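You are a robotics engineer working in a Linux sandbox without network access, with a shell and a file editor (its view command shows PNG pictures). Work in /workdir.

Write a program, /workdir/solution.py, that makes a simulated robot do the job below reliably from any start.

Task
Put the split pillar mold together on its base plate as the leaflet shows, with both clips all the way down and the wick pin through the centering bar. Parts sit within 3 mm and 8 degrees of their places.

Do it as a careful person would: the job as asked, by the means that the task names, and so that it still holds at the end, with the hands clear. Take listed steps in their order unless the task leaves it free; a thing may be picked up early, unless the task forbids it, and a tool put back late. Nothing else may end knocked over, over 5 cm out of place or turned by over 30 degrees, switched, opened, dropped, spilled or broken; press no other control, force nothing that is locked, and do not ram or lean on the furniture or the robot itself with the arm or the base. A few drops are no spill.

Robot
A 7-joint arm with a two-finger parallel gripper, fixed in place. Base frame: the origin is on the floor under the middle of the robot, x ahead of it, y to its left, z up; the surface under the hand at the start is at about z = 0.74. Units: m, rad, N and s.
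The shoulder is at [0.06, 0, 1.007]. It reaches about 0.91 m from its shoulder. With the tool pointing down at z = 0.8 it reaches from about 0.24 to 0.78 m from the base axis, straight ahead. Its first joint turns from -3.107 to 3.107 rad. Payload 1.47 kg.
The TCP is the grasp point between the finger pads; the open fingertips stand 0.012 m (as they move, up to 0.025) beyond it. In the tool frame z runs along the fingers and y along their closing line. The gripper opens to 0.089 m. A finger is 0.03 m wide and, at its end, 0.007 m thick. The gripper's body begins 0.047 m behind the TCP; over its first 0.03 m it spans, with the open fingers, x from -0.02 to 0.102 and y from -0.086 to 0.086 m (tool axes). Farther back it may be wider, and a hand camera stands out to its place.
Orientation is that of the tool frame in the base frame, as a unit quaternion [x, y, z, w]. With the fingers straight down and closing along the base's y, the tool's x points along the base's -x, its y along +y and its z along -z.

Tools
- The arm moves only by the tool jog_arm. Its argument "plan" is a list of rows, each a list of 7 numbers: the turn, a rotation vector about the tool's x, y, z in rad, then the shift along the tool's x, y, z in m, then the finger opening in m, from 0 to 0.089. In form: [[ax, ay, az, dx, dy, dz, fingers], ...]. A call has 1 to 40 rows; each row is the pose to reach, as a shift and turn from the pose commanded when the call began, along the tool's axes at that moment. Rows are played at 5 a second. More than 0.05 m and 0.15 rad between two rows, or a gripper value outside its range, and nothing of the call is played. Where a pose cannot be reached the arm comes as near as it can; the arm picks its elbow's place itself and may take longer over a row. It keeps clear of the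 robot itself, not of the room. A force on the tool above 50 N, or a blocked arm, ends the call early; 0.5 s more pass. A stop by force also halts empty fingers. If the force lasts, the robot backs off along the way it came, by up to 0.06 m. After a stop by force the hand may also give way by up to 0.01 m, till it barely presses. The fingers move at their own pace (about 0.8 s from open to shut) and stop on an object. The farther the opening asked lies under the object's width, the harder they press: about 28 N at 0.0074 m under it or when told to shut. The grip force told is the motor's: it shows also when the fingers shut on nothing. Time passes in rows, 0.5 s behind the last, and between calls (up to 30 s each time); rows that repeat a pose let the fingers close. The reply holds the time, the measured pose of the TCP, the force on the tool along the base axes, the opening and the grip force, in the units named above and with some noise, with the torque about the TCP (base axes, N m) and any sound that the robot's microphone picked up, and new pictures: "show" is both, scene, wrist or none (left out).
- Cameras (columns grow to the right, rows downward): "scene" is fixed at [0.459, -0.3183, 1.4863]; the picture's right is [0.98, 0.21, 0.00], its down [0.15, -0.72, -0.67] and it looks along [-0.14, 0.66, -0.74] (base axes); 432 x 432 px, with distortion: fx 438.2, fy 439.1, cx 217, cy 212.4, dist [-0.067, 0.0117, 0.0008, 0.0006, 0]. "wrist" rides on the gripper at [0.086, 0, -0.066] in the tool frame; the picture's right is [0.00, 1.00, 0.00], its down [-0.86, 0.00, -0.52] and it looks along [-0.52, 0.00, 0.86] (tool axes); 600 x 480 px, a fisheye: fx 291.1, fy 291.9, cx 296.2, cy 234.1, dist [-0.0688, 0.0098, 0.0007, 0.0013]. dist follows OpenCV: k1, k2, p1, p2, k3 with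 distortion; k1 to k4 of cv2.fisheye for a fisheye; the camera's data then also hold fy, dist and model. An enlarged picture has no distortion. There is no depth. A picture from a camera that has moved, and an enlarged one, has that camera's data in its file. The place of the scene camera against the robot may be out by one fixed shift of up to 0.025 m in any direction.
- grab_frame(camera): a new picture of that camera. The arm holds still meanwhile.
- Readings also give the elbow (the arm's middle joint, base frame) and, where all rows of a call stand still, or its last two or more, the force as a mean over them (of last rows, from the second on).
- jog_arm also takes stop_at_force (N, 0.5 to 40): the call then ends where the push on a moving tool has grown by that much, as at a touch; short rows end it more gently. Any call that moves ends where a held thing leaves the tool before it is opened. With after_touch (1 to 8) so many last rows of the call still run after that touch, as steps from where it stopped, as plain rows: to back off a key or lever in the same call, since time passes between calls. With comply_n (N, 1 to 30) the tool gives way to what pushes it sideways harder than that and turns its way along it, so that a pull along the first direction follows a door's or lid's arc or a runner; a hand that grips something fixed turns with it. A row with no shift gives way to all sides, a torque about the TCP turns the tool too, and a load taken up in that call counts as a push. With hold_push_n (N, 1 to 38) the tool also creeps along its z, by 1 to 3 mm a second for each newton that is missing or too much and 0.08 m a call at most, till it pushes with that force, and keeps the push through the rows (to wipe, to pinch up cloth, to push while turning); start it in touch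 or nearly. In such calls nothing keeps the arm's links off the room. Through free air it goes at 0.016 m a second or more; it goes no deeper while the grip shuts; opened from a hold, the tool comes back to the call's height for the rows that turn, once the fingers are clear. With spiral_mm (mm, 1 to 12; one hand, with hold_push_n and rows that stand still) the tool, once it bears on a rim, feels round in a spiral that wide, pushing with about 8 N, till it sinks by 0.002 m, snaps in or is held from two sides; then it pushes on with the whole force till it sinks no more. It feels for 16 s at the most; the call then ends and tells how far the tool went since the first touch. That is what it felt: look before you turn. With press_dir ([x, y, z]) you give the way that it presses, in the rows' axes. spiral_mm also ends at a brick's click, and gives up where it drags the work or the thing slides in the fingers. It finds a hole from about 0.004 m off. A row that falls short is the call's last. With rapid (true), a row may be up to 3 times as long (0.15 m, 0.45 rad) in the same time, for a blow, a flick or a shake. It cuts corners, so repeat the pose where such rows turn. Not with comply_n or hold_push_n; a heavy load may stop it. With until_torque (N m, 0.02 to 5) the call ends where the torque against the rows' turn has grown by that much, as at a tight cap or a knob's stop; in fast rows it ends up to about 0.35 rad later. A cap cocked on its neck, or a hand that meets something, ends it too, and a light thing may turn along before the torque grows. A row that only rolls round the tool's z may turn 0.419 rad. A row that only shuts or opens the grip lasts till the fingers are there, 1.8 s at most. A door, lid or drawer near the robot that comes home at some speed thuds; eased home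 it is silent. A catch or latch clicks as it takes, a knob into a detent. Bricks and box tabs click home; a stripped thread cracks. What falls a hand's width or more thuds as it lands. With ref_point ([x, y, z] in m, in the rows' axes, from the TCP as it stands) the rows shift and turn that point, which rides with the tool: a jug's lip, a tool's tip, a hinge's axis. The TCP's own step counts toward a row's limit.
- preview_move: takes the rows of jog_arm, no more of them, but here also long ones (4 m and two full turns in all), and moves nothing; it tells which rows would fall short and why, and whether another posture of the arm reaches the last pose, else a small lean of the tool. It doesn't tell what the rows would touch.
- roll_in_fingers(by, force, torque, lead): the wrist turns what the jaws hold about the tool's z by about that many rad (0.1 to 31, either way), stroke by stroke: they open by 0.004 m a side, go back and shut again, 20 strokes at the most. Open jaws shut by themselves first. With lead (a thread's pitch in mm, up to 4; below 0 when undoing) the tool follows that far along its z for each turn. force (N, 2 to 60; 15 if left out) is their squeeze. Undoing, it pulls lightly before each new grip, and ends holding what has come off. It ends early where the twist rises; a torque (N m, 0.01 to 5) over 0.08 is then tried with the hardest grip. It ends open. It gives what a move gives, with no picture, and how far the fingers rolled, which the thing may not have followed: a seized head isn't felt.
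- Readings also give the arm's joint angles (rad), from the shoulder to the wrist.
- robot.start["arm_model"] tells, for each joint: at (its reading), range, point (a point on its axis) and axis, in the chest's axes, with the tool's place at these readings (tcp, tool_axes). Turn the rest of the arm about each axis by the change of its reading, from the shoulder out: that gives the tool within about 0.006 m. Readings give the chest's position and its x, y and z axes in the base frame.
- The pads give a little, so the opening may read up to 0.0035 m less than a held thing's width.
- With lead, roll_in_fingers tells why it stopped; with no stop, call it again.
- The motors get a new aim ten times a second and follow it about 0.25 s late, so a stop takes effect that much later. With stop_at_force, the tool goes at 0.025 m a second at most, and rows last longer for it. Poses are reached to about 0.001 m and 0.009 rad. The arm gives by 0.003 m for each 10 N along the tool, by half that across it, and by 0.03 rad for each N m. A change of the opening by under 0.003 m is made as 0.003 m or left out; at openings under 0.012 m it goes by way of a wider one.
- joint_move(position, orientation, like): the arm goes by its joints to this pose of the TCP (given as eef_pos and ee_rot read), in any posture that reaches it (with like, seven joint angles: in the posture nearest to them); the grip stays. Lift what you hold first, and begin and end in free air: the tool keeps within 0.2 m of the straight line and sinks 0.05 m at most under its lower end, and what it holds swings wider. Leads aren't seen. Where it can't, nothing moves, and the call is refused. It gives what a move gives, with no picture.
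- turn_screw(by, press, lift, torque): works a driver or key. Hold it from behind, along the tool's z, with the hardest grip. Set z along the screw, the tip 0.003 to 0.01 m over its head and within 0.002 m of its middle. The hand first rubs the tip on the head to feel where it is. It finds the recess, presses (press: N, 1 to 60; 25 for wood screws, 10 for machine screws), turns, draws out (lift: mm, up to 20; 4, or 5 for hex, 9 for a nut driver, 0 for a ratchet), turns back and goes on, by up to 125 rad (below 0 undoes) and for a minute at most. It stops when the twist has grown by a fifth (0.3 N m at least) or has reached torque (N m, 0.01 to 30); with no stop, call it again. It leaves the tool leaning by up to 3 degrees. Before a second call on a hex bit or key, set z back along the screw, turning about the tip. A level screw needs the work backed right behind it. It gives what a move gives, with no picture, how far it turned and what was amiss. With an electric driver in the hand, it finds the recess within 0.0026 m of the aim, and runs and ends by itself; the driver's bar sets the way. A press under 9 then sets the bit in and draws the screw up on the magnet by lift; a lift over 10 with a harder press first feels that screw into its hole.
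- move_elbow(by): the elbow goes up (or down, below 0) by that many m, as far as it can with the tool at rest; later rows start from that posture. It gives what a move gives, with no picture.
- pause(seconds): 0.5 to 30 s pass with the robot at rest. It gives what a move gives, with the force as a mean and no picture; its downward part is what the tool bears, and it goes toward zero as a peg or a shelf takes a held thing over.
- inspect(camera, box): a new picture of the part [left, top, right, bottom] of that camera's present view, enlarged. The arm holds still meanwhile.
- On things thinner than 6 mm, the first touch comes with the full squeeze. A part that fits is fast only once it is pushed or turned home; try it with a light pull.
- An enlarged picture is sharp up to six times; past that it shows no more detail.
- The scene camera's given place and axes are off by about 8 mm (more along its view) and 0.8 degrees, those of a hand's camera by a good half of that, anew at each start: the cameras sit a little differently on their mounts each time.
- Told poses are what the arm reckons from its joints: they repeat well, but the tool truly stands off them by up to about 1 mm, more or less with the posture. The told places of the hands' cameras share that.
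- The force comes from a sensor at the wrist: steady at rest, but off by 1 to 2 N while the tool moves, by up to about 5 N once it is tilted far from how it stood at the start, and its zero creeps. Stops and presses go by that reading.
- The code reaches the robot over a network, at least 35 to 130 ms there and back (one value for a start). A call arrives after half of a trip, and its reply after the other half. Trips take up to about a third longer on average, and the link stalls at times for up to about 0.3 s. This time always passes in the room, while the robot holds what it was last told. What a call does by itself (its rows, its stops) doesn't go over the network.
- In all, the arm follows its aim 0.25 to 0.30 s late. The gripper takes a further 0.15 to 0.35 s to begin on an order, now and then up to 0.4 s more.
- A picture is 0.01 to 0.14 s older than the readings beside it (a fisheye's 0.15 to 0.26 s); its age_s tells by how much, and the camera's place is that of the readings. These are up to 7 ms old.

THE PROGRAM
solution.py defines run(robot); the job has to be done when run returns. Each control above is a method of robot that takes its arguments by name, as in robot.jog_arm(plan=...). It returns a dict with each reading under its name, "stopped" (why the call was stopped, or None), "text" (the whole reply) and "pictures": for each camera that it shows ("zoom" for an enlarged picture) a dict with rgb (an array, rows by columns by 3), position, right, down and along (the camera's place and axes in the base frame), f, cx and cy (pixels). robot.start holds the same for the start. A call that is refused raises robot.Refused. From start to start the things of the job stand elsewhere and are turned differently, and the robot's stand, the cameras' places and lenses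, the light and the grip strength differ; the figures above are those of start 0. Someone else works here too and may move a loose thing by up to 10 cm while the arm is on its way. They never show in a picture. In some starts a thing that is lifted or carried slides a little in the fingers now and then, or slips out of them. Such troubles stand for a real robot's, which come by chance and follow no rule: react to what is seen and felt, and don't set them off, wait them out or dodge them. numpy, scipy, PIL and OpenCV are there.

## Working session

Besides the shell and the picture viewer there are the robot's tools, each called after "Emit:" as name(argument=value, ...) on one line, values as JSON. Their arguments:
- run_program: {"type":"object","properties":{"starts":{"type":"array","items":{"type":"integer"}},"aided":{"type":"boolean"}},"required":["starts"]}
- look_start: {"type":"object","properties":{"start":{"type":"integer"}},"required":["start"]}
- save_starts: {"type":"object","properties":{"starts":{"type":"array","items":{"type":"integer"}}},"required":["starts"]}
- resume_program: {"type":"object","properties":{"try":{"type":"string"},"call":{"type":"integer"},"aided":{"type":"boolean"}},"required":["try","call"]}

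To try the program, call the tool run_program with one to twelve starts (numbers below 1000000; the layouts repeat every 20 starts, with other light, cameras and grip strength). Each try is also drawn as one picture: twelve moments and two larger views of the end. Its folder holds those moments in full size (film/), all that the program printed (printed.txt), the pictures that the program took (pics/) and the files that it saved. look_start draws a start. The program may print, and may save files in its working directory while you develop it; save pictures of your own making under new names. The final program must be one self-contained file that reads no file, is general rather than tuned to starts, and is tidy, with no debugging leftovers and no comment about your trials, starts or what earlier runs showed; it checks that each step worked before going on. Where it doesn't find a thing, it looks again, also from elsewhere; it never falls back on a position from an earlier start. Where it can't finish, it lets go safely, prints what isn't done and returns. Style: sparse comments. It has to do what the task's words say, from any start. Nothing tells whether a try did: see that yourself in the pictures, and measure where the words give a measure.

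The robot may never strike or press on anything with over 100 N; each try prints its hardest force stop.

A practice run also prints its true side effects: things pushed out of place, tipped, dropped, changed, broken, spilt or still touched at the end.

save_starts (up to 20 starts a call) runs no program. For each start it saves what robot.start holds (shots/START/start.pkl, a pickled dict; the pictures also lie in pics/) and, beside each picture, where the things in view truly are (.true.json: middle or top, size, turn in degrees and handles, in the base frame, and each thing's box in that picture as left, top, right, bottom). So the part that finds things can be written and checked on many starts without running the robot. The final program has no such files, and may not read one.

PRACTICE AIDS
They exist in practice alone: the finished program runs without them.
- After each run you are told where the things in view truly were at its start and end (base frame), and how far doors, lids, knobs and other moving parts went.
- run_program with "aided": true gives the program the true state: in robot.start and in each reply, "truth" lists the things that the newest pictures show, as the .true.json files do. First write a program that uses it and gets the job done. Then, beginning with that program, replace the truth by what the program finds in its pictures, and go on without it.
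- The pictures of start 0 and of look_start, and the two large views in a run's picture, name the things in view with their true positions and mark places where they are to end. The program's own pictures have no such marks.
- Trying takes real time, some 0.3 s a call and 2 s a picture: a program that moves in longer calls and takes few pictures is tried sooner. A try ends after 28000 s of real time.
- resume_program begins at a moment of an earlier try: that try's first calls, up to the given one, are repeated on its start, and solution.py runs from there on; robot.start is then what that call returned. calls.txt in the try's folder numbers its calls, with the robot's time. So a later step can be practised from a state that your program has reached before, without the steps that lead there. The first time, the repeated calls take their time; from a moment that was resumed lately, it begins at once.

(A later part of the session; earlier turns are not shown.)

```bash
        self.heading, self.width, self.gap, self.cost, self.pitches = heading, width * MM, gap * MM, cost, pitches

    def hand(self, pitch):
        """The pose of the hand in the part's frame."""
        x = self.pad[0] or -0.008 * np.clip(pitch / 0.2, -1, 1)
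        return hand(self.point, self.heading, pitch) @ pose((-x, 0, self.pad[1] - reach_of_fingers(self.width)))


class Faces:
    """Two faces to take a part by however it lies (mm): the hand's heading, their distance, the opening
    on the way in, and two corners of the patch midway between them."""

    def __init__(self, heading, width, gap, low, high, cost=0):
        self.heading, self.width, self.gap, self.cost = heading, width * MM, gap * MM, cost
        self.patch = lattice(low, high, 2.5) * MM

    def hand(self, heading, pitch, clear):
        """The hand in the part's frame that covers most of the patch while it is clear, and the share covered."""
        G = hand(self.patch.mean(0), heading, pitch) @ pose((0, 0, -reach_of_fingers(self.width)))
        tips = lattice((-0.03, 0, -0.03), (0.03, 0, 0.03), 0.0015)
        Q = apply(inv(hand(self.patch.mean(0), heading, pitch)), self.patch) - tips[:, None]
        share = ((np.abs(Q[..., 0]) < 0.014) & (np.abs(Q[..., 2] + 0.018) < 0.017)).mean(1)
        share *= (share * len(self.patch) > 3) & clear(apply(G, hand_corners(self.width) + tips[:, None]))
        k = np.argmax(share - np.linalg.norm(tips, axis=1) * (share > 0))
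        return G @ pose(tips[k]), share[k]


class Kind:
    """A kind of part. `turns` counts its turns about the upright that look alike, `tips` are the turns
    that leave it lying, and a two-ended part is the same upside down."""

    def __init__(self, name, shape, turns, grips=(), faces=(), tips=(), two_ended=False, foot=0, top=None):
        self.name, self.shape, self.grips, self.faces, self.two_ended = name, shape, grips, faces, two_ended
        self.top = top or shape
        self.corners, self.height = shape.corners, shape.corners[:, 2].max()
        self.radius = np.hypot(self.corners[:, 0], self.corners[:, 1]).max()
        self.turns, self.round = turns, turns > 2
        self.spins = [upright(0, 0, 0, a) for a in np.arange(turns) * 2 * PI / turns]
        self.rests = [pose(UP * (TABLE + foot * MM)), *map(shape.lying, tips)]

    def yaws(self, rest):
        if abs(rest[2, 2]) < 0.99:
            return np.arange(0, 2 * PI, min(0.2, 0.004 / self.shape.size))
        return [0.0] if self.round else np.arange(0, 2 * PI / self.turns, min(0.2, 0.004 / self.radius))

    def flipped(self, T):
        return T @ about(self.shape.middle, pose(R=turn((PI, 0, 0))))

    def settled(self, T):
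        """The pose T, set exactly on the table if it nearly rests there."""
        if self.two_ended and T[2, 2] < -0.7:
            T = self.flipped(T)
        if self.round:
            T = T @ upright(0, 0, 0, -np.arctan2(T[2, 0], T[2, 1]))
        for rest in self.rests:
            X = upright(0, 0, 0, yaw_of(T @ inv(rest))) @ rest
            X = shifted(X, (apply(T, self.shape.middle) - apply(X, self.shape.middle)) * (1, 1, 0))
            if np.abs(apply(X, self.corners) - apply(T, self.corners)).max() < 0.003:
                return X
        return T


SIDE, BACK, OVER = (PI / 2, 0, 0), (-PI / 2, 0, 0), (PI, 0, 0)
PLATE = Kind('base plate', plate_shape(), 2)
SEAL = Kind('seal', seal_shape(), 24, [Grip((0, 0, 10), 0, 39, 56, (0, 5))],
            [Faces(0, 39, gap, (0, 0, 2), (0, 0, 14), cost) for gap, cost in ((54, 0), (46, 2))], [SIDE], True)
PIN = Kind('wick pin', pin_shape(), 24,
           [Grip((0, 0, 112), 0, 4, 26, (0, 15)),
            *(Grip((0, 0, z), 0, 4, 16, (-11.5, 3.5), 3, (-0.8, -0.9, -1.0)) for z in (85, 70, 105))],
           [Faces(0, 4, 16, (0, 0, z), (0, 0, z + 30), k) for k, z in enumerate((35, 60, 90))], [(1.66, 0, 0)], foot=14)
HALF = Kind('half', half_shape(), 1,
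            [Grip((0, 1, 94), -PI / 2, 48.5, 62, (-11.5, 5.5)), Grip((0, 1, 94), PI / 2, 48.5, 62, (11.5, 5.5), 2)],
            [Faces(PI / 2, 71.6, gap, (0, 0.5, 42), (0, 4.5, 74), cost) for gap, cost in ((86, 0), (78, 2))],
            [SIDE, BACK], top=rim_shape())
CLIP = Kind('clip', clip_shape(), 1, [Grip((0, 0, 43), PI, 17.5, 32, (-8, 13)), Grip((0, 0, 49), 0, 17.5, 32, (10, 9), 4)],
            [Faces(heading, width, width + 10, (-x, -y, z), (x, y, z + 30)) for z in (1, 27)
             for heading, width, x, y in ((0, 17.5, 5.5, 0), (PI / 2, 12.7, 0, 8))],
            [SIDE, (0, PI / 2, 0), (0, -PI / 2, 0)], True)
COLLAR = Kind('collar', collar_shape(), 24, [Grip((0, 0, 14), 0, 56.5, 72, (0, 8))],
              [Faces(0, 56.5, gap, (0, 0, 1), (0, 0, 26.5), cost) for gap, cost in ((71, 0), (63, 2))], [SIDE, OVER])
BAR = Kind('centering bar', bar_shape(), 2, [Grip((0, 0, 12.5), 0, 16, 32, (0, 4.8))],
           [Faces(PI / 2, 79.6, 89, (0, -7.5, 0.5), (0, 7.5, 16)),
            *(Faces(0, 16, 26, (x - 14, 0, 9), (x + 14, 0, 16), 6) for x in (0, -24, 24)),
            Faces(PI / 2, 79.6, 85, (0, -7.5, 0.5), (0, 7.5, 16), 2)], [SIDE, OVER])
HOLDER = Shape([Body(lathe((42, -14), (42, 8)))])
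THROAT = throat_shape()


class Seat:
    """Where a part ends on the plate, how high over that it is free, and the force that stops it."""

    def __init__(self, kind, x, z, yaw, free, force, push_fit=False):
        self.kind, self.free, self.force, self.push_fit = kind, free * MM, force, push_fit
        self.pose = upright(0, 0, 0.013, yaw) @ pose((x * MM, 0, z * MM))
        self.part = None


def leaflet_steps():
    return [[Seat(SEAL, 0, 0, 0, free=8, force=5, push_fit=True)],
            [Seat(PIN, 0, 8, 0, free=9, force=5)],
            [Seat(HALF, 0, 0, yaw, free=19, force=6) for yaw in (0, PI)],
            [Seat(CLIP, 33.6, 18, yaw, free=70, force=8, push_fit=True) for yaw in (0, PI)],
            [Seat(COLLAR, 0, 89, 0, free=12, force=6)],
            [Seat(BAR, 0, 110.4, 0, free=30, force=5)]]


class Part:
    def __init__(self, kind):
        self.kind, self.pose, self.seat = kind, None, None
        self.misses = []

    @property
    def middle(self):
        return apply(self.pose, self.kind.shape.middle)

    @property
    def solids(self):
        return [apply(self.pose, b.corners) for b in self.kind.shape.bodies]


class Plan:
    """A way to move a part: the grip, the hand in the part's frame, and where the part ends,
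    which is a pose on the plate if there is a seat and a pose on the table if there is none."""

    def __init__(self, cost, grip, hand, goal, seat=None):
        self.cost, self.grip, self.hand, self.goal, self.seat = cost, grip, hand, goal, seat
E
python3 - <<'E'
s=open('/workdir/dev/p3_shapes.py').read()
s=s.replace('''def lattice(low''','''def hand_corners(opening):
    """The corners of the hand's boxes, of the fingers first."""
    return np.vstack([box(*zip(low, high)) for low, high in hand_boxes(opening)])


def lattice(low''')
open('/workdir/dev/p3_shapes.py','w').write(s)
E
cat > p7_bench.py <<'E'


# ---------------------------------------------------------------- what is where

class Bench:
    """Knows where the parts are, and moves the camera to find out."""
    FREE = TABLE + 0.18
    GOOD = 0.42

    def __init__(self, robot):
        self.arm = Arm(robot)
        self.chain = self.arm.chain
        self.steps = leaflet_steps()
        self.seats = [seat for step in self.steps for seat in step]
        self.parts = [Part(seat.kind) for seat in self.seats]
        self.plate = Part(PLATE)
        self.holder = self.ground = self.held = self.in_hand = None
        self.calibrated = False
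        self.chance = np.random.default_rng(0)
        scene = View(robot.start['pictures']['scene']).told
        self.ahead = self.chain.azimuth(scene[:3, 3] + scene[:3, 2] * (TABLE - scene[2, 3]) / scene[2, 2])

    def within_reach(self, H):
        """The pose H, leaning outward as far as is needed to reach it."""
        az = self.chain.azimuth(H[:3, 3])
        for lean in np.arange(0, 0.55, 0.1):
            X = pose(H[:3, 3], turn(lean * np.array([np.sin(az), -np.cos(az), 0])) @ H[:3, :3])
            if self.chain.solve(X) is not None:
                return X
        return None

    def over(self, H):
        """The pose over H at which the hand and what it holds pass above everything."""
        lowest = H[2, 3] - 0.03
        if self.held:
            lowest = min(lowest, apply(H @ self.in_hand, self.held.kind.corners)[:, 2].min())
        high = shifted(H, UP * max(0, self.FREE - lowest))
        X = self.within_reach(high)
        if X is None:
            X = self.within_reach(pose(self.chain.around(self.chain.azimuth(H[:3, 3]), 0.6, high[2, 3]), H[:3, :3]))
        return X

    def rise(self):
        X = self.over(self.arm.aim)
        if X is not None and X[2, 3] > self.arm.aim[2, 3] + MM:
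            self.arm.move(X)

    def go(self, H):
        """Travels through free air to H. Returns whether the hand arrived."""
        if H is None or self.chain.solve(H) is None:
            return False
        self.rise()
        if self.arm.travel(H):
            return True
        az = self.chain.azimuth(self.arm.aim[:3, 3] + H[:3, 3])
        self.arm.travel(hand(self.chain.around(az, 0.45, TABLE + 0.33), az + PI))
        return self.arm.travel(H)

    def pictures(self, H, spots, margin):
        """Goes to H and returns a picture of each spot, or none if the arm cannot get there."""
        if not self.go(H):
            return []
        self.arm.move()
        return [self.arm.look(spot, margin) for spot in spots]

    def overview(self, az, radius):
        """The pose from which the camera looks straight down on this spot."""
        return self.within_reach(hand(self.chain.around(az, np.clip(radius - 0.04, 0.34, 0.68), TABLE + 0.32), az + PI, 0.54))

    def surveys(self):
        """Looks the bench over, each time wider and from other places. Yields the pictures."""
        for radius, span in ((0.5, 0.9), (0.42, 1.2), (0.62, 1.1)):
            azimuths = self.ahead + np.linspace(-span, span, 1 + int(round(2 * span / 0.3)))
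            if self.chain.azimuth(self.arm.aim[:3, 3]) > self.ahead:
                azimuths = azimuths[::-1]
            views = []
            for az in azimuths:
                spots = [self.chain.around(az, radius + d, TABLE) for d in (-0.1, 0.15)]
                views += self.pictures(self.overview(az, radius), spots, 0.17)
            if views:
                yield views

    def is_twin(self, part, T):
        """Whether the pose T is that of the other part of this kind."""
        return any(np.linalg.norm(p.middle - apply(T, p.kind.shape.middle)) < 0.015
                   for p in self.parts if p is not part and p.kind is part.kind and p.pose is not None)

    def matches(self, part, views, rests, more=()):
        """Likely poses of a part that lies in one of these ways, each with its score, the best first."""
        kind, coarse = part.kind, 2.4 if part is self.plate else 1
        guesses = [g for rest in rests
                   for g in candidates(views, kind.shape, rest, *extent(views), 1.25 * MM * coarse, kind.yaws(rest), 6)]
        found = []
        for match, T in (*guesses, *((0.5, T) for T in more)):
            near = [v for v in views if v.inside(v.project(apply(T, kind.shape.middle)), -30)]
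            if near and not self.is_twin(part, T):
                fit = fit_on_table(near, kind.shape, T, 3 * MM * coarse, 0.5 * MM * coarse)
                found.append((match * fit.score * 0.8 ** sum(apart(X, T) < 0.01 for X in part.misses), fit.pose))
        return sorted(found, key=lambda f: -f[0])

    def detect(self, part, views):
        """Sets the pose of a part that stands upright in these pictures. Returns whether it does."""
        found = self.matches(part, views, part.kind.rests[:1])
        if found and found[0][0] > 0.27:
            part.pose = found[0][1]
        return part.pose is not None

    def calibrate(self, views):
        """Finds the true place of the hand's camera from pictures of the plate from all sides."""
        P = self.plate.pose
        near = [v for v in views if v.inside(v.project(P[:3, 3]))]
        for k, heading in enumerate(self.chain.azimuth(P[:3, 3]) + PI + np.linspace(-2.4, 2.4, 5)):
            H = self.within_reach(hand(P[:3, 3] + UP * (0.26 if k % 2 else 0.21), heading))
            near += self.pictures(H, [apply(P, PLATE.corners)], 0.02)
        mount = self.arm.mount
        fit = Fit(lambda x: [(v, PLATE.shape, inv(v.tool @ mount @ nudge(x[3:])) @ slid(P, x), fingers(v)) for v in near],
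                  [0.01, 0.01, 0.05, 0.005, 0.005, 0.007, 0.008, 0.008, 0.008], 16 * MM, 0.3 * MM)
        self.calibrated = fit.score > self.GOOD
        if not self.calibrated:
            self.plate.misses.append(P)
            self.plate.pose = None
            return
        self.arm.mount, self.plate.pose = mount @ nudge(fit.x[3:]), slid(P, fit.x)
        for view in views:
            view.cam = view.tool @ self.arm.mount

    def find_all(self):
        for views in self.surveys():
            for _ in range(3):
                if not self.calibrated and self.detect(self.plate, views):
                    self.calibrate(views)
            if self.calibrated:
                self.ground = self.ground or Ground(views, *extent(views))
                if all([p.pose is not None or self.detect(p, views) for p in self.parts]):
                    break
        if not self.calibrated:
            raise GiveUp('the base plate was not found')
        self.take_stock()

    def take_stock(self):
        """Notes the pin's holder, and takes the known things off the map of unknown ones."""
        for p in (self.plate, *self.parts):
            if p.pose is not None:
                self.ground.forget(p.middle, p.kind.radius + 0.025)
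                if p.kind is PIN and p.pose[2, 2] > 0.99 and apart(p.pose, self.plate.pose) > 0.05:
                    self.holder = p.pose
                    self.ground.forget(p.middle, 0.06)

    def examine(self, part, T):
        """Looks from all sides at what may be a part near the pose T. Returns how well it fits, and its pose."""
        kind, shape = part.kind, part.kind.shape
        spot, views = apply(T, shape.middle), []
        lowest = max(TABLE + 0.21, spot[2] + 0.12) if not self.held else TABLE + 0.33
        for heading in self.chain.azimuth(spot) + PI + np.array([-2.3, -0.8, 0.8, 2.3]):
            H = hand(np.r_[spot[:2] - 0.05 * np.array([np.cos(heading), np.sin(heading)]), lowest], heading)
            views += self.pictures(self.within_reach(H), [spot], shape.size + 0.025)
        if not views:
            return 0, T
        base = max(0, apply(T, shape.corners)[:, 2].min() - TABLE)
        guesses = [T] + [X for rest in kind.rests for z in (0, 0.012, 0.024)
                         for _, X in candidates(views, shape, shifted(rest, UP * (base + z)), spot - 0.03, spot + 0.03,
                                                1.5 * MM, kind.yaws(rest), 2)]
        fits = [fit_freely(views, shape, X, 6 * MM, 0.4 * MM) for X in guesses]
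        worth = lambda fit: fit.score * (not self.is_twin(part, fit.pose))
        best = max(fits, key=worth)
        for _ in range(20):
            if worth(best) < 0.55:
                shake = nudge(self.chance.normal(0, [0.005] * 3 + [0.25] * 3))
                X = about(apply(best.pose, shape.middle), shake) @ best.pose
                best = max(best, fit_freely(views, shape, X, 6 * MM, 0.4 * MM), key=worth)
        T = best.pose
        if kind is COLLAR:
            T = max(T, kind.flipped(T), key=lambda X: Fit(
                lambda x: [(v, THROAT, inv(v.cam) @ X @ pose(x), ()) for v in views], [0.0005] * 3, MM, 0.4 * MM).score)
        return worth(best), kind.settled(T)

    def find_again(self, part, spot):
        """Looks for a part that is not where it was: round this spot first, then all over the bench."""
        def sweeps():
            az, radius = self.chain.azimuth(spot), self.chain.radius(spot)
            yield [v for side in (-0.06, 0.06)
                   for v in self.pictures(self.overview(az + side / radius, radius), [np.r_[spot[:2], TABLE]], 0.2)]
            yield from self.surveys()

        part.pose, best = None, (0, None)
        seats = [self.plate.pose @ s.pose for s in self.seats if s.kind is part.kind and not s.part]
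        for views in filter(None, sweeps()):
            tried = []
            for match, T in self.matches(part, views, part.kind.rests, seats):
                middle = apply(T, part.kind.shape.middle)
                if match > 0.14 and len(tried) < 3 and all(np.linalg.norm(middle - p) > 0.03 for p in tried):
                    tried.append(middle)
                    best = max(best, self.examine(part, T), key=lambda found: found[0])
                    if best[0] > 0.45:
                        break
            if best[0] > 0.38:
                part.pose = best[1]
                return self.take_stock()
        raise GiveUp(f'the {part.kind.name} was not found')

    def move_plate(self, T):
        for p in self.parts:
            if p.seat:
                p.pose = T @ p.seat.pose
        self.plate.pose = T

    def see(self, part, reach):
        """Refines the place and turn of a part at rest. Returns whether it is there."""
        others = []
        if part is self.plate:
            others = [solid for p in self.parts if p.seat for solid in p.solids]
            if self.held:
                others += [apply(self.arm.tool @ self.in_hand, b.corners) for b in self.held.kind.shape.bodies]
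        view = self.arm.look(apply(part.pose, part.kind.corners), 0.006 + reach)
        fits = [fit_on_table([view], part.kind.shape, part.pose, r, others=others) for r in (reach, 3 * reach)]
        fit = max(fits, key=lambda f: f.score)
        expected = np.linalg.norm(fit.x[:2]) < 0.003
        if fit.score < (0.75 if expected else 1) * self.GOOD or fit.count < 25:
            return False
        if part is self.plate:
            self.move_plate(fit.pose)
        part.pose = fit.pose
        return True

    def see_plate(self):
        """Brings the pose of the plate up to date. Returns whether that took no search."""
        if self.see(self.plate, 3 * MM):
            return True
        before = self.plate.pose
        self.find_again(self.plate, before[:3, 3])
        turned = abs(wrap(yaw_of(self.plate.pose) - yaw_of(before))) > PI / 2
        self.move_plate(self.plate.pose @ upright(0, 0, 0, PI * turned))
        return False

    def inspect_seat(self, part, home):
        """Measures a part against its place `home` on the plate. Returns whether it sits there, or None if unseen."""
        arm, kind = self.arm, part.kind
        for swing in (0, 1.0, -2.0):
            top = apply(self.plate.pose @ home, (0, 0, kind.height))
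            if swing or apart(arm.aim, pose(top)) > 0.06:
                self.go(self.over(hand(top, heading_of(arm.aim) + swing)))
            arm.move()
            self.see(self.plate, 3 * MM)
            T = self.plate.pose @ home
            view = arm.look(apply(T, kind.corners), 0.012)
            blockers = fingers(view)
            fits = [Fit(lambda x: [(view, kind.top, inv(view.cam) @ T @ nudge(x + (0, 0, z, 0, 0, 0)), blockers)],
                        [0.001, 0.001, 0.005, 0.03, 0.03, 0.05], 3 * MM) for z in (0, 0.006)]
            k = int(fits[1].score > fits[0].score + 0.03)
            if fits[k].score > self.GOOD:
                x = fits[k].x + (0, 0, 0.006 * k, 0, 0, 0)
                part.pose = T @ nudge(x)
                return bool(np.hypot(*x[:2]) < 0.0025 and np.linalg.norm(x[3:]) < 0.1 and x[2] < 0.005)
        return None
E
python3 - <<'E'
s=open('/workdir/dev/p5_find.py').read()
s=s.replace('''def edge_strength(''','''def extent(views):
    eyes = np.array([v.cam[:3, 3] for v in views])
    return eyes.min(0) - 0.35, eyes.max(0) + 0.35


def edge_strength(''')
open('/workdir/dev/p5_find.py','w').write(s)
E
cat > p8_plan.py <<'E'


# ---------------------------------------------------------------- grips and routes

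class Planner:
    """Finds ways to move one part, with everything else standing as the bench knows it."""

    def __init__(self, bench, part):
        self.bench, self.chain, self.ground, self.part, self.kind = bench, bench.chain, bench.ground, part, part.kind
        self.plate = bench.plate.pose
        others = [p for p in bench.parts if p is not part and p.pose is not None]
        loose = [(p.kind.shape, p.pose) for p in others if not p.seat]
        built = [(p.kind.shape, p.pose) for p in (bench.plate, *others) if p is bench.plate or p.seat]
        if bench.holder is not None:
            loose.append((HOLDER, bench.holder))
        self.loose = np.vstack([np.zeros((1, 3))] + [columns(*thing) for thing in loose])
        self.built = np.vstack([columns(*thing) for thing in built])
        self.relief = self.ground.relief([apply(T, b.corners) for shape, T in loose + built for b in shape.bodies])

    def clear(self, corners):
        """Whether the hand's corners stay over the table, the plate and its rim."""
        x, y, z = np.moveaxis(apply(inv(self.plate), corners), -1, 0)
        z = z - 0.013 * ((np.abs(x) < 0.0655) & (np.abs(y) < 0.0505)) - 0.0066 * (np.hypot(x, y) < 0.03)
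        return (z[..., :16].min(-1) > 0.0008) & (z[..., 16:].min(-1) > 0.005)

    def risk(self, H, grip, seating=False):
        """The cost of bringing the hand down to H."""
        boxes = hand_boxes(grip.gap)
        room = min(clearance(self.loose, H, boxes), clearance(self.built, H, boxes[2 * seating:]))
        if room < 0.002 or not (seating or self.clear(apply(H, hand_corners(grip.width)))):
            return np.inf
        if seating and clearance(self.built, H, hand_boxes(grip.width)[:2]) < 0.001:
            room = 0.005
        rim = [(x, y, -0.06) for x in (0.07, 0.1, 0.13) for y in (-0.03, 0, 0.03)]
        rim += [(0, s * (grip.gap / 2 + y), -0.04) for s in (1, -1) for y in (0.03, 0.055)]
        unknown = self.ground.grid.read(self.ground.taken, apply(H, rim)).mean()
        return np.interp(room, (0.002, 0.005, 0.025), (8, 3, 0)) + 6 * unknown

    def strain(self, H, lift):
        """The cost of the arm's posture from H to `lift` over it."""
        postures = [self.chain.solve(shifted(H, UP * z)) for z in (0, lift)]
        if any(q is None for q in postures):
            return np.inf
        if H[2, 2] > -0.8:
            under = self.chain.underside(postures[0])
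            if (under[:, 2] < self.ground.grid.read(self.relief, under) + 0.008).any() or self.bench.over(H) is None:
                return np.inf
        return 2 * max(abs(q[2]) for q in postures)

    def whim(self):
        """A random cost that grows with the failures, so that the same grip is not tried over and over."""
        return self.bench.chance.random() * 1.5 * len(self.part.misses)

    def to_seat(self, seat):
        """The cheapest way to take the part to a seat, or None."""
        kind, T = self.kind, self.part.pose
        az = self.chain.azimuth(T[:3, 3])
        options = []
        for grip in kind.grips:
            for pitch in grip.pitches:
                G = grip.hand(pitch)
                for spin in kind.spins:
                    H = T @ spin @ G
                    if abs(H[2, 1]) < 0.5 and H[2, 2] < -0.5:
                        cost = grip.cost + 10 * abs(pitch) + 10 * abs(H[2, 1]) + 0.2 * np.cos(heading_of(H) - az) ** 2
                        options.append((cost + self.risk(H, grip) + self.whim(), grip, spin, G))
        best = Plan(np.inf, None, None, None)
        for cost, grip, spin, G in sorted(options, key=lambda o: o[0]):
            if cost >= best.cost:
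                break
            begin = T @ spin @ G
            cost += self.strain(begin, 0.06)
            if cost >= best.cost:
                continue
            ends = [(self.plate @ seat.pose @ s @ G, s) for s in kind.spins]
            ends = [(self.risk(H, grip, True) + 0.1 * abs(wrap(heading_of(H) - heading_of(begin))), H, s) for H, s in ends]
            for more, H, s in sorted(ends, key=lambda e: e[0]):
                if cost + more < best.cost:
                    more += self.strain(H, seat.free + 0.04)
                if cost + more < best.cost:
                    best = Plan(cost + more, grip, spin @ G, seat.pose @ s @ inv(spin), seat)
        return best if best.grip else None

    def turnovers(self):
        """Yields grips that can set the part down, with their cost and the hand's pitch at the end."""
        kind, T = self.kind, self.part.pose
        down, ways = -T[2, :3], 12 if kind.round else 2
        for faces in kind.faces:
            for heading in faces.heading + PI / 2 * kind.round + np.arange(ways) * 2 * PI / ways:
                ahead, askew, _ = down @ turn((0, 0, heading))
                for pitch in (0, 0.2, -0.2, -0.35, -0.45, -0.55, 0.4, 0.7, 1.1) if abs(askew) < 0.6 else ():
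                    angle = np.arctan2(-ahead, -down[2]) + pitch
                    for quarters in (-1, 1) if kind is PIN else (-1, 0, 1, 2):
                        end = wrap(angle - quarters * PI / 2)
                        if not -0.56 < end < 1.4:
                            continue
                        X = kind.shape.lying(rotvec(hand(UP, 0, end) @ inv(hand(UP, heading, angle))))
                        G, share = faces.hand(heading, angle, lambda P: self.clear(apply(T, P)) & self.clear(apply(X, P)))
                        if share and clearance(kind.corners, G, hand_boxes(faces.gap)[2:]) > 0.003:
                            to_go = quarters % 2 if kind.two_ended else abs(quarters)
                            cost = faces.cost + 25 * to_go + 3 * (abs(pitch) + abs(end)) + 10 * abs(askew) - 5 * share
                            yield cost + self.risk(T @ G, faces) + self.whim(), faces, G, X

    def aside(self):
        """The cheapest way to set the part down on a free spot, as near to upright as one grip allows, or None."""
        grid = self.ground.grid
        radius = self.chain.radius((grid.X, grid.Y))
        near = np.hypot(grid.X - self.plate[0, 3], grid.Y - self.plate[1, 3]) < 0.4
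        spots = self.ground.free_spots(self.relief, near & (np.abs(radius - 0.53) < 0.1), self.kind.shape.size)
        best = Plan(np.inf, None, None, None)
        for cost, faces, G, X in sorted(self.turnovers(), key=lambda o: o[0]):
            if cost >= best.cost - 4:
                break
            cost += self.strain(self.part.pose @ G, 0.06)
            for rank, spot in enumerate(spots):
                for swing in (0, 0.6, -0.6, 1.3, -1.3):
                    T = upright(*spot[:2], 0, self.chain.azimuth(spot) + PI + swing) @ X
                    more = 0.3 * rank + abs(swing) + 3 * apart(T, self.part.pose)
                    if cost + more < best.cost:
                        more += self.risk(T @ G, faces)
                    if cost + more < best.cost:
                        more += self.strain(T @ G, 0.08)
                    if cost + more < best.cost:
                        best = Plan(cost + more, faces, G, T)
        return best if best.grip else None

    def route(self, B):
        """Poses that carry the held part to over the hand pose B, no higher than the things on the way demand."""
        arm, grid = self.bench.arm, self.ground.grid
        A, held = arm.aim, self.bench.in_hand
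        boxes = (*hand_boxes(arm.opening), ((-0.12, -0.12, -0.3), (0.12, 0.12, -0.2)))
        points = np.vstack([lattice(low, high, 0.02 if high[2] > -0.1 else 0.04) for low, high in boxes]
                           + [apply(held, lattice(b.corners.min(0), b.corners.max(0), 0.015)) for b in self.kind.shape.bodies])
        way = (B - A)[:3, 3] * (1, 1, 0)
        beside = np.cross(UP, way) / max(np.linalg.norm(way), 0.1)
        t = np.linspace(0, 1, 61)
        short = wrap(heading_of(B) - heading_of(A))
        options = []
        for swing in (short, short - 2 * PI * np.sign(short)):
            lean = rotvec(inv(A) @ upright(0, 0, 0, -swing) @ B)
            for bulge in (0, 0.04, -0.04, 0.08, -0.08, 0.13, -0.13):
                for first, last in ((0, 1), (0, 0.5), (0.5, 1), (0.3, 0.7)):
                    share = np.clip((t - first) / (last - first), 0, 1)
                    P = A[:3, 3] + np.outer(t, way) + np.outer(np.sin(PI * t) * bulge, beside)
                    path = [pose(p, turn(UP * swing * s) @ A[:3, :3] @ turn(lean * s)) for p, s in zip(P, share)]
                    lifts = [(grid.read(self.relief, Q) - Q[:, 2]).max() for Q in (apply(H, points) for H in path)]
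                    z = maximum_filter1d(P[:, 2] + 0.022 + lifts, 5)
                    z[-3:] = np.maximum(z[-3:], B[2, 3])
                    brink = (grid.read(self.ground.inland, P) < 0.05).mean()
                    cost = z.mean() + 0.1 * brink + 0.1 * abs(bulge) + 0.004 * abs(swing) + 0.002 * (last - first < 1)
                    options.append((cost, [pose(np.r_[H[:2, 3], h], H[:3, :3]) for H, h in zip(path, z)]))
        for _, path in sorted(options, key=lambda o: o[0]):
            q = np.array(arm.now['joint angles'])
            limit = max(abs(q[2]), abs(self.chain.solve(B)[2])) + 0.4
            for H in path[::4]:
                q = self.chain.refine(H, q)
                if q is None or abs(q[2]) > limit:
                    break
            else:
                return paced([A, *path])
        return None


def paced(path):
    """Poses along a path, 2 cm or 0.11 rad apart."""
    moves = [np.r_[D[:3, 3], rotvec(D)] for D in (inv(A) @ B for A, B in zip(path, path[1:]))]
    effort = np.cumsum([0] + [max(np.linalg.norm(v[:3]) / 0.02, np.linalg.norm(v[3:]) / 0.11, 1e-6) for v in moves])
    marks = np.interp(np.linspace(0, effort[-1], 2 + int(effort[-1]))[1:-1], effort, np.arange(len(path)))
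    return [path[int(m)] @ nudge(moves[int(m)] * (m % 1)) for m in marks] + [path[-1]]
E
cat > p9_job.py <<'E'


# ---------------------------------------------------------------- the job

class Job(Bench):
    def __init__(self, robot):
        super().__init__(robot)
        self.plan = self.bias = None

    def see_held(self, standing=False):
        """Measures how the held part sits in the fingers. Returns whether it was made out.

        One picture tells the distance badly; its bias is learnt while the part still stands on its support.
        """
        arm, kind = self.arm, self.held.kind
        view = arm.look(apply(arm.tool @ self.in_hand, kind.corners), 0.008)
        pad = inv(arm.tool) @ upright(*apply(arm.tool, (0, 0, 0.015)), heading_of(arm.tool))
        ray = apply(inv(arm.mount) @ self.in_hand, kind.corners.mean(0))
        ray /= np.linalg.norm(ray)
        if standing:
            self.bias, play, slides = 0.0, [0.002, 0.002, 0.0002, 0.01, 0.004, 0.08, 0.002], [(0, 0)]
        else:
            play = [0.0003, 0.0003, 0.003, 0.01, 0.005 if kind is PIN else 0.04, 0.02, 0.0015]
            slides = [(0, 0), (-0.006, 0), (-0.013, 0), (0, 0.12), (0, -0.12), (-0.005, 0.25), (-0.005, -0.25)]
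        blockers, best = fingers(view), None
        for z, pitch in slides:
            at = lambda x: pad @ nudge(x[:6] + (0, 0, z, 0, pitch, 0)) @ inv(pad) @ self.in_hand
            seen = lambda x: shifted(inv(arm.mount) @ at(x), ray * (self.bias + x[6]))
            fit = Fit(lambda x: [(view, kind.shape, seen(x), blockers)], play, 4 * MM)
            fit.pose = at(fit.x)
            if best is None or fit.score > best.score + 0.05:
                best = fit
            if best.score > 0.55:
                break
        if best.score < 0.75 * self.GOOD:
            return False
        self.in_hand = best.pose
        self.bias += best.x[6] * standing
        return True

    def depth(self, H, part):
        """How far the fingers of the hand at H reach below the top of a part."""
        tips = apply(H, box((-15, 15), (0,), (25,)) * MM)
        return apply(part.pose, part.kind.corners)[:, 2].max() - tips[:, 2].min()

    def pick(self, part, plan):
        """Takes a part up. Returns whether it is in the hand."""
        arm, before = self.arm, part.pose
        at = lambda lift: shifted(part.pose @ plan.hand, UP * lift)
        depth = self.depth(at(0), part)
        there = self.go(self.over(at(0))) and arm.move(at(depth + 0.04), grip=plan.grip.gap, hold=2)
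        there = there and self.see(part, 4 * MM)
        there = there and arm.move(at(depth + 0.012), step=0.01, hold=2) and self.see(part, 2 * MM)
        if there and arm.move(at(depth + 0.008)):
            if not arm.move(at(0), step=0.004, stop_at_force=6):
                there = arm.tool[2, 3] < at(0.002)[2, 3] and arm.move(shifted(arm.aim, UP * 0.002))
            if there:
                arm.move(grip=0, hold=3)
                self.held, self.plan, self.in_hand = part, plan, inv(arm.tool) @ part.pose
                if abs(arm.opening - plan.grip.width) < 0.002 and (self.see_held(standing=True) or not plan.seat):
                    arm.holding = arm.opening
                    arm.move(shifted(arm.aim, UP * 0.02), step=0.005)
                    return True
                self.release()
            arm.move(shifted(arm.aim, UP * (depth + 0.02)), step=0.01)
        part.misses.append(before)
        self.rise()
        arm.move(grip=OPEN, hold=2)
        self.find_again(part, part.middle)
        return False

    def carry(self, H):
        """Takes the held part to over the hand pose H."""
        path = self.chain.solve(H) is not None and Planner(self, self.held).route(H)
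        if not (path and self.arm.follow(path) or self.go(self.over(H))):
            raise GiveUp(f'the arm cannot take the {self.held.kind.name} to its place')

    def release(self):
        """Opens the fingers and lifts them off the part."""
        arm, part = self.arm, self.held
        part.pose = arm.tool @ self.in_hand
        arm.move(grip=self.plan.grip.gap, hold=3)
        self.held = None
        arm.move(shifted(arm.aim, UP * (self.depth(arm.aim, part) + 0.03)), step=0.015)

    def put_down(self, T):
        """Sets the held part down at the pose T."""
        arm, H = self.arm, T @ inv(self.in_hand)
        self.carry(shifted(H, UP * 0.02))
        arm.move(shifted(H, UP * 0.02), step=0.015)
        if not arm.move(shifted(H, UP * -0.004), step=0.002, stop_at_force=5):
            arm.move(shifted(arm.aim, UP * 0.0005))
        self.release()
        self.rise()
        arm.move(grip=OPEN, hold=2)

    def over_seat(self, z, x=0.0, y=0.0, out=0.0):
        """The hand pose that holds the part z over its seat and `out` beside it, shifted by x and y of the hand.

        The second half leans outward, so that the pads keep off the first, and stays clear of it until it is low.
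        """
        D = pose((0, out, z))
        if self.held.kind is HALF and any(p.seat for p in self.parts if p.kind is HALF):
            pads = apply(inv(self.in_hand), box((-15, 15), (0,), (12, 24)) * MM)
            lean = max(0, 0.001 - pads[:, 1].min()) / 0.088
            D = shifted(D, (0, 0.003 * (z > 0.015), 0)) @ about((0, 0.024, 0), pose(R=turn((-lean, 0, 0))))
        H = self.plate.pose @ self.plan.goal @ D @ inv(self.in_hand)
        return shifted(H, turn((0, 0, heading_of(H))) @ (x, y, 0))

    def line_up(self, hover):
        """Brings the held part to hang just over its seat, and measures both."""
        arm, kind = self.arm, self.held.kind
        for _ in range(6):
            if apart(arm.aim, self.over_seat(hover)) > 0.008:
                self.carry(self.over_seat(hover, out=0.06 * (kind is HALF)))
                self.see_held()
                if not self.see_plate():
                    continue
                arm.move(self.over_seat(hover + max(0, (arm.aim - self.over_seat(hover))[2, 3])), step=0.012)
            arm.move(self.over_seat(hover), step=0.015, hold=2, **({'stop_at_force': 6} if kind is HALF else {}))
            self.see_held()
            if self.see_plate() and np.linalg.norm((arm.aim - self.over_seat(hover))[:3, 3]) < 0.003:
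                return
        raise GiveUp(f'the {kind.name} cannot be lined up with its place')

    def insert(self, seat):
        """Lowers the held part into its seat until it touches. Returns how high it then stands."""
        arm, hover = self.arm, seat.free + 0.01
        for x, y in MM * np.array([(0, 0), (0, 0), (1.5, 0), (-1.5, 0), (0, 1.5), (0, -1.5), (3, 0), (-3, 0)]):
            self.line_up(hover)
            arm.move(self.over_seat(hover, x, y))
            for z in (0.017, 0.013, -0.008) if seat.kind is HALF else (-0.008,):
                if not arm.move(self.over_seat(z, x, y), step=0.002, stop_at_force=seat.force):
                    break
            height = (arm.tool - self.over_seat(0))[2, 3]
            if height < (0.0055 if seat.push_fit else 0.0022):
                return height
            arm.move(shifted(arm.aim, UP * (hover - height)), step=0.005)
        raise GiveUp(f'the {seat.kind.name} does not go into its place')

    def press(self, seat, heading):
        """Pushes a part home with the fingertips. Returns how high it then stands."""
        arm, kind = self.arm, seat.kind
        opening, x = (0.0125, 0.008) if kind is CLIP else (0.02, 0.0)
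        H = hand(apply(self.plate.pose @ seat.pose, (x, 0, kind.height)) + UP * reach_of_fingers(opening), heading)
        arm.move(shifted(H, UP * 0.025), grip=opening, hold=3)
        arm.move(shifted(H, UP * 0.008), step=0.01, hold=2)
        height = arm.push(H[2, 3], 38, 18)
        arm.move(shifted(H, UP * 0.002), step=0.004)
        arm.move(shifted(H, UP * 0.045), step=0.015)
        arm.move(grip=OPEN, hold=2)
        return height

    def place(self, part, seat):
        """Puts the held part in its seat and checks that it sits there."""
        height = self.insert(seat)
        self.release()
        if seat.push_fit:
            height = self.press(seat, heading_of(self.arm.aim))
        sits = self.inspect_seat(part, self.plan.goal)
        if sits and height < 0.0022:
            part.pose, part.seat, seat.part = self.plate.pose @ seat.pose, seat, part
        else:
            part.misses.append(part.pose)
            self.find_again(part, part.middle)
            self.adopt(part)

    def adopt(self, part):
        """Counts a part as placed if close pictures have shown it in an empty seat that takes no pressing."""
        kind = part.kind
        for seat in self.seats:
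            if seat.kind is kind and not seat.part and not seat.push_fit:
                ends = [(0, 0, 0), (0, 0, kind.height)] if kind.round else kind.corners
                off = min(np.abs(apply(self.plate.pose @ seat.pose @ s, ends) - apply(part.pose, ends)).max() for s in kind.spins)
                if off < 0.002:
                    part.pose, part.seat, seat.part = self.plate.pose @ seat.pose, seat, part

    def check_mold(self):
        """Makes sure that the parts which could have been knocked out of their seats are still there."""
        placed = {kind: sum(p.kind is kind for p in self.parts if p.seat) for kind in (PIN, HALF, COLLAR, BAR)}
        hidden = {SEAL: placed[PIN], PIN: placed[HALF] > 1, HALF: placed[COLLAR], COLLAR: placed[BAR]}
        self.go(self.over(hand(self.plate.middle, self.chain.azimuth(self.plate.middle) + PI)))
        self.arm.move()
        self.see_plate()
        astray = [p for p in self.parts if p.seat and not hidden.get(p.kind) and not self.inspect_seat(p, p.seat.pose)]
        for part in astray:
            part.seat.part = part.seat = part.pose = None
        for part in astray:
            self.find_again(part, self.plate.middle)
            self.adopt(part)

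    def recover(self):
        """Takes stock after a part has slipped out of the fingers."""
        part, spot = self.held, apply(self.arm.tool @ self.in_hand, self.held.kind.shape.middle)
        print(f'The {part.kind.name} slipped out of the fingers; looking for it.')
        self.held = part.pose = None
        self.arm.move(grip=self.plan.grip.gap, hold=3)
        self.rise()
        self.arm.move(grip=OPEN, hold=2)
        self.check_mold()
        self.find_again(part, spot)
        self.adopt(part)

    def choose(self, seats):
        """The part to move next towards filling these seats, and the plan for it."""
        kind = seats[0].kind
        loose = [p for p in self.parts if not p.seat]
        parts = [p for p in loose if p.kind is kind]
        for part in parts:
            if part.pose is None:
                self.find_again(part, self.plate.middle)
        loose = [p for p in loose if p.pose is not None]
        distance = lambda p, spot: np.linalg.norm((apply(p.pose, p.kind.corners) - spot)[:, :2], axis=1).min()
        on_plate = [p for p in loose if distance(p, self.plate.middle) < 0.052]
        planners = [Planner(self, p) for p in parts]
        orders = [[(p.part, p.to_seat(s)) for p, s in zip(order, seats)] for order in (planners, planners[::-1])[:len(parts)]]
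        pairs = min(orders, key=lambda order: sum(plan.cost if plan else 100 for _, plan in order))
        part, plan = min(pairs, key=lambda pair: (pair[0] not in on_plate, pair[1].cost if pair[1] else -1))
        blocking = [p for p in on_plate if p is not part]
        if plan and not blocking:
            return part, plan
        neighbours = sorted((p for p in loose if distance(p, part.middle) < 0.12), key=lambda p: distance(p, part.middle))
        for p in dict.fromkeys([*blocking, part, *neighbours]):
            way = plan if p is part and plan else Planner(self, p).aside()
            if way:
                return p, way
        raise GiveUp(f'the hand cannot get at the {kind.name}')

    def advance(self, seats):
        part, plan = self.choose(seats)
        if not self.pick(part, plan):
            return
        if plan.seat:
            self.place(part, plan.seat)
            return
        self.put_down(plan.goal)
        score, part.pose = self.examine(part, part.pose)
        if score < self.GOOD:
            self.find_again(part, part.middle)

    def assemble(self):
        self.find_all()
        for _ in range(40):
            empty = [[seat for seat in step if not seat.part] for step in self.steps]
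            if not any(empty):
                self.check_mold()
                if all(seat.part for seat in self.seats):
                    return
                continue
            try:
                self.advance(next(filter(None, empty)))
            except Slipped:
                self.recover()
        raise GiveUp('too many attempts have failed')

    def let_go(self):
        """Sets down what is in the hand, where it came from, and moves the hand clear."""
        if self.held:
            try:
                self.put_down(self.held.pose)
            except Slipped:
                self.held = None
        self.rise()
        self.arm.move(grip=OPEN, hold=2)


def run(robot):
    job = Job(robot)
    try:
        job.assemble()
    except (GiveUp, robot.Refused) as reason:
        print('Stopped:', reason)
    try:
        job.let_go()
    except (GiveUp, robot.Refused) as reason:
        print('The hand could not be moved clear:', reason)
    missing = [seat.kind.name for seat in job.seats if not seat.part]
    print('Not in place: ' + ', '.join(missing) if missing else 'The mold is put together.')
E
./build.sh final
```

```text
1693 ../solution.py
```

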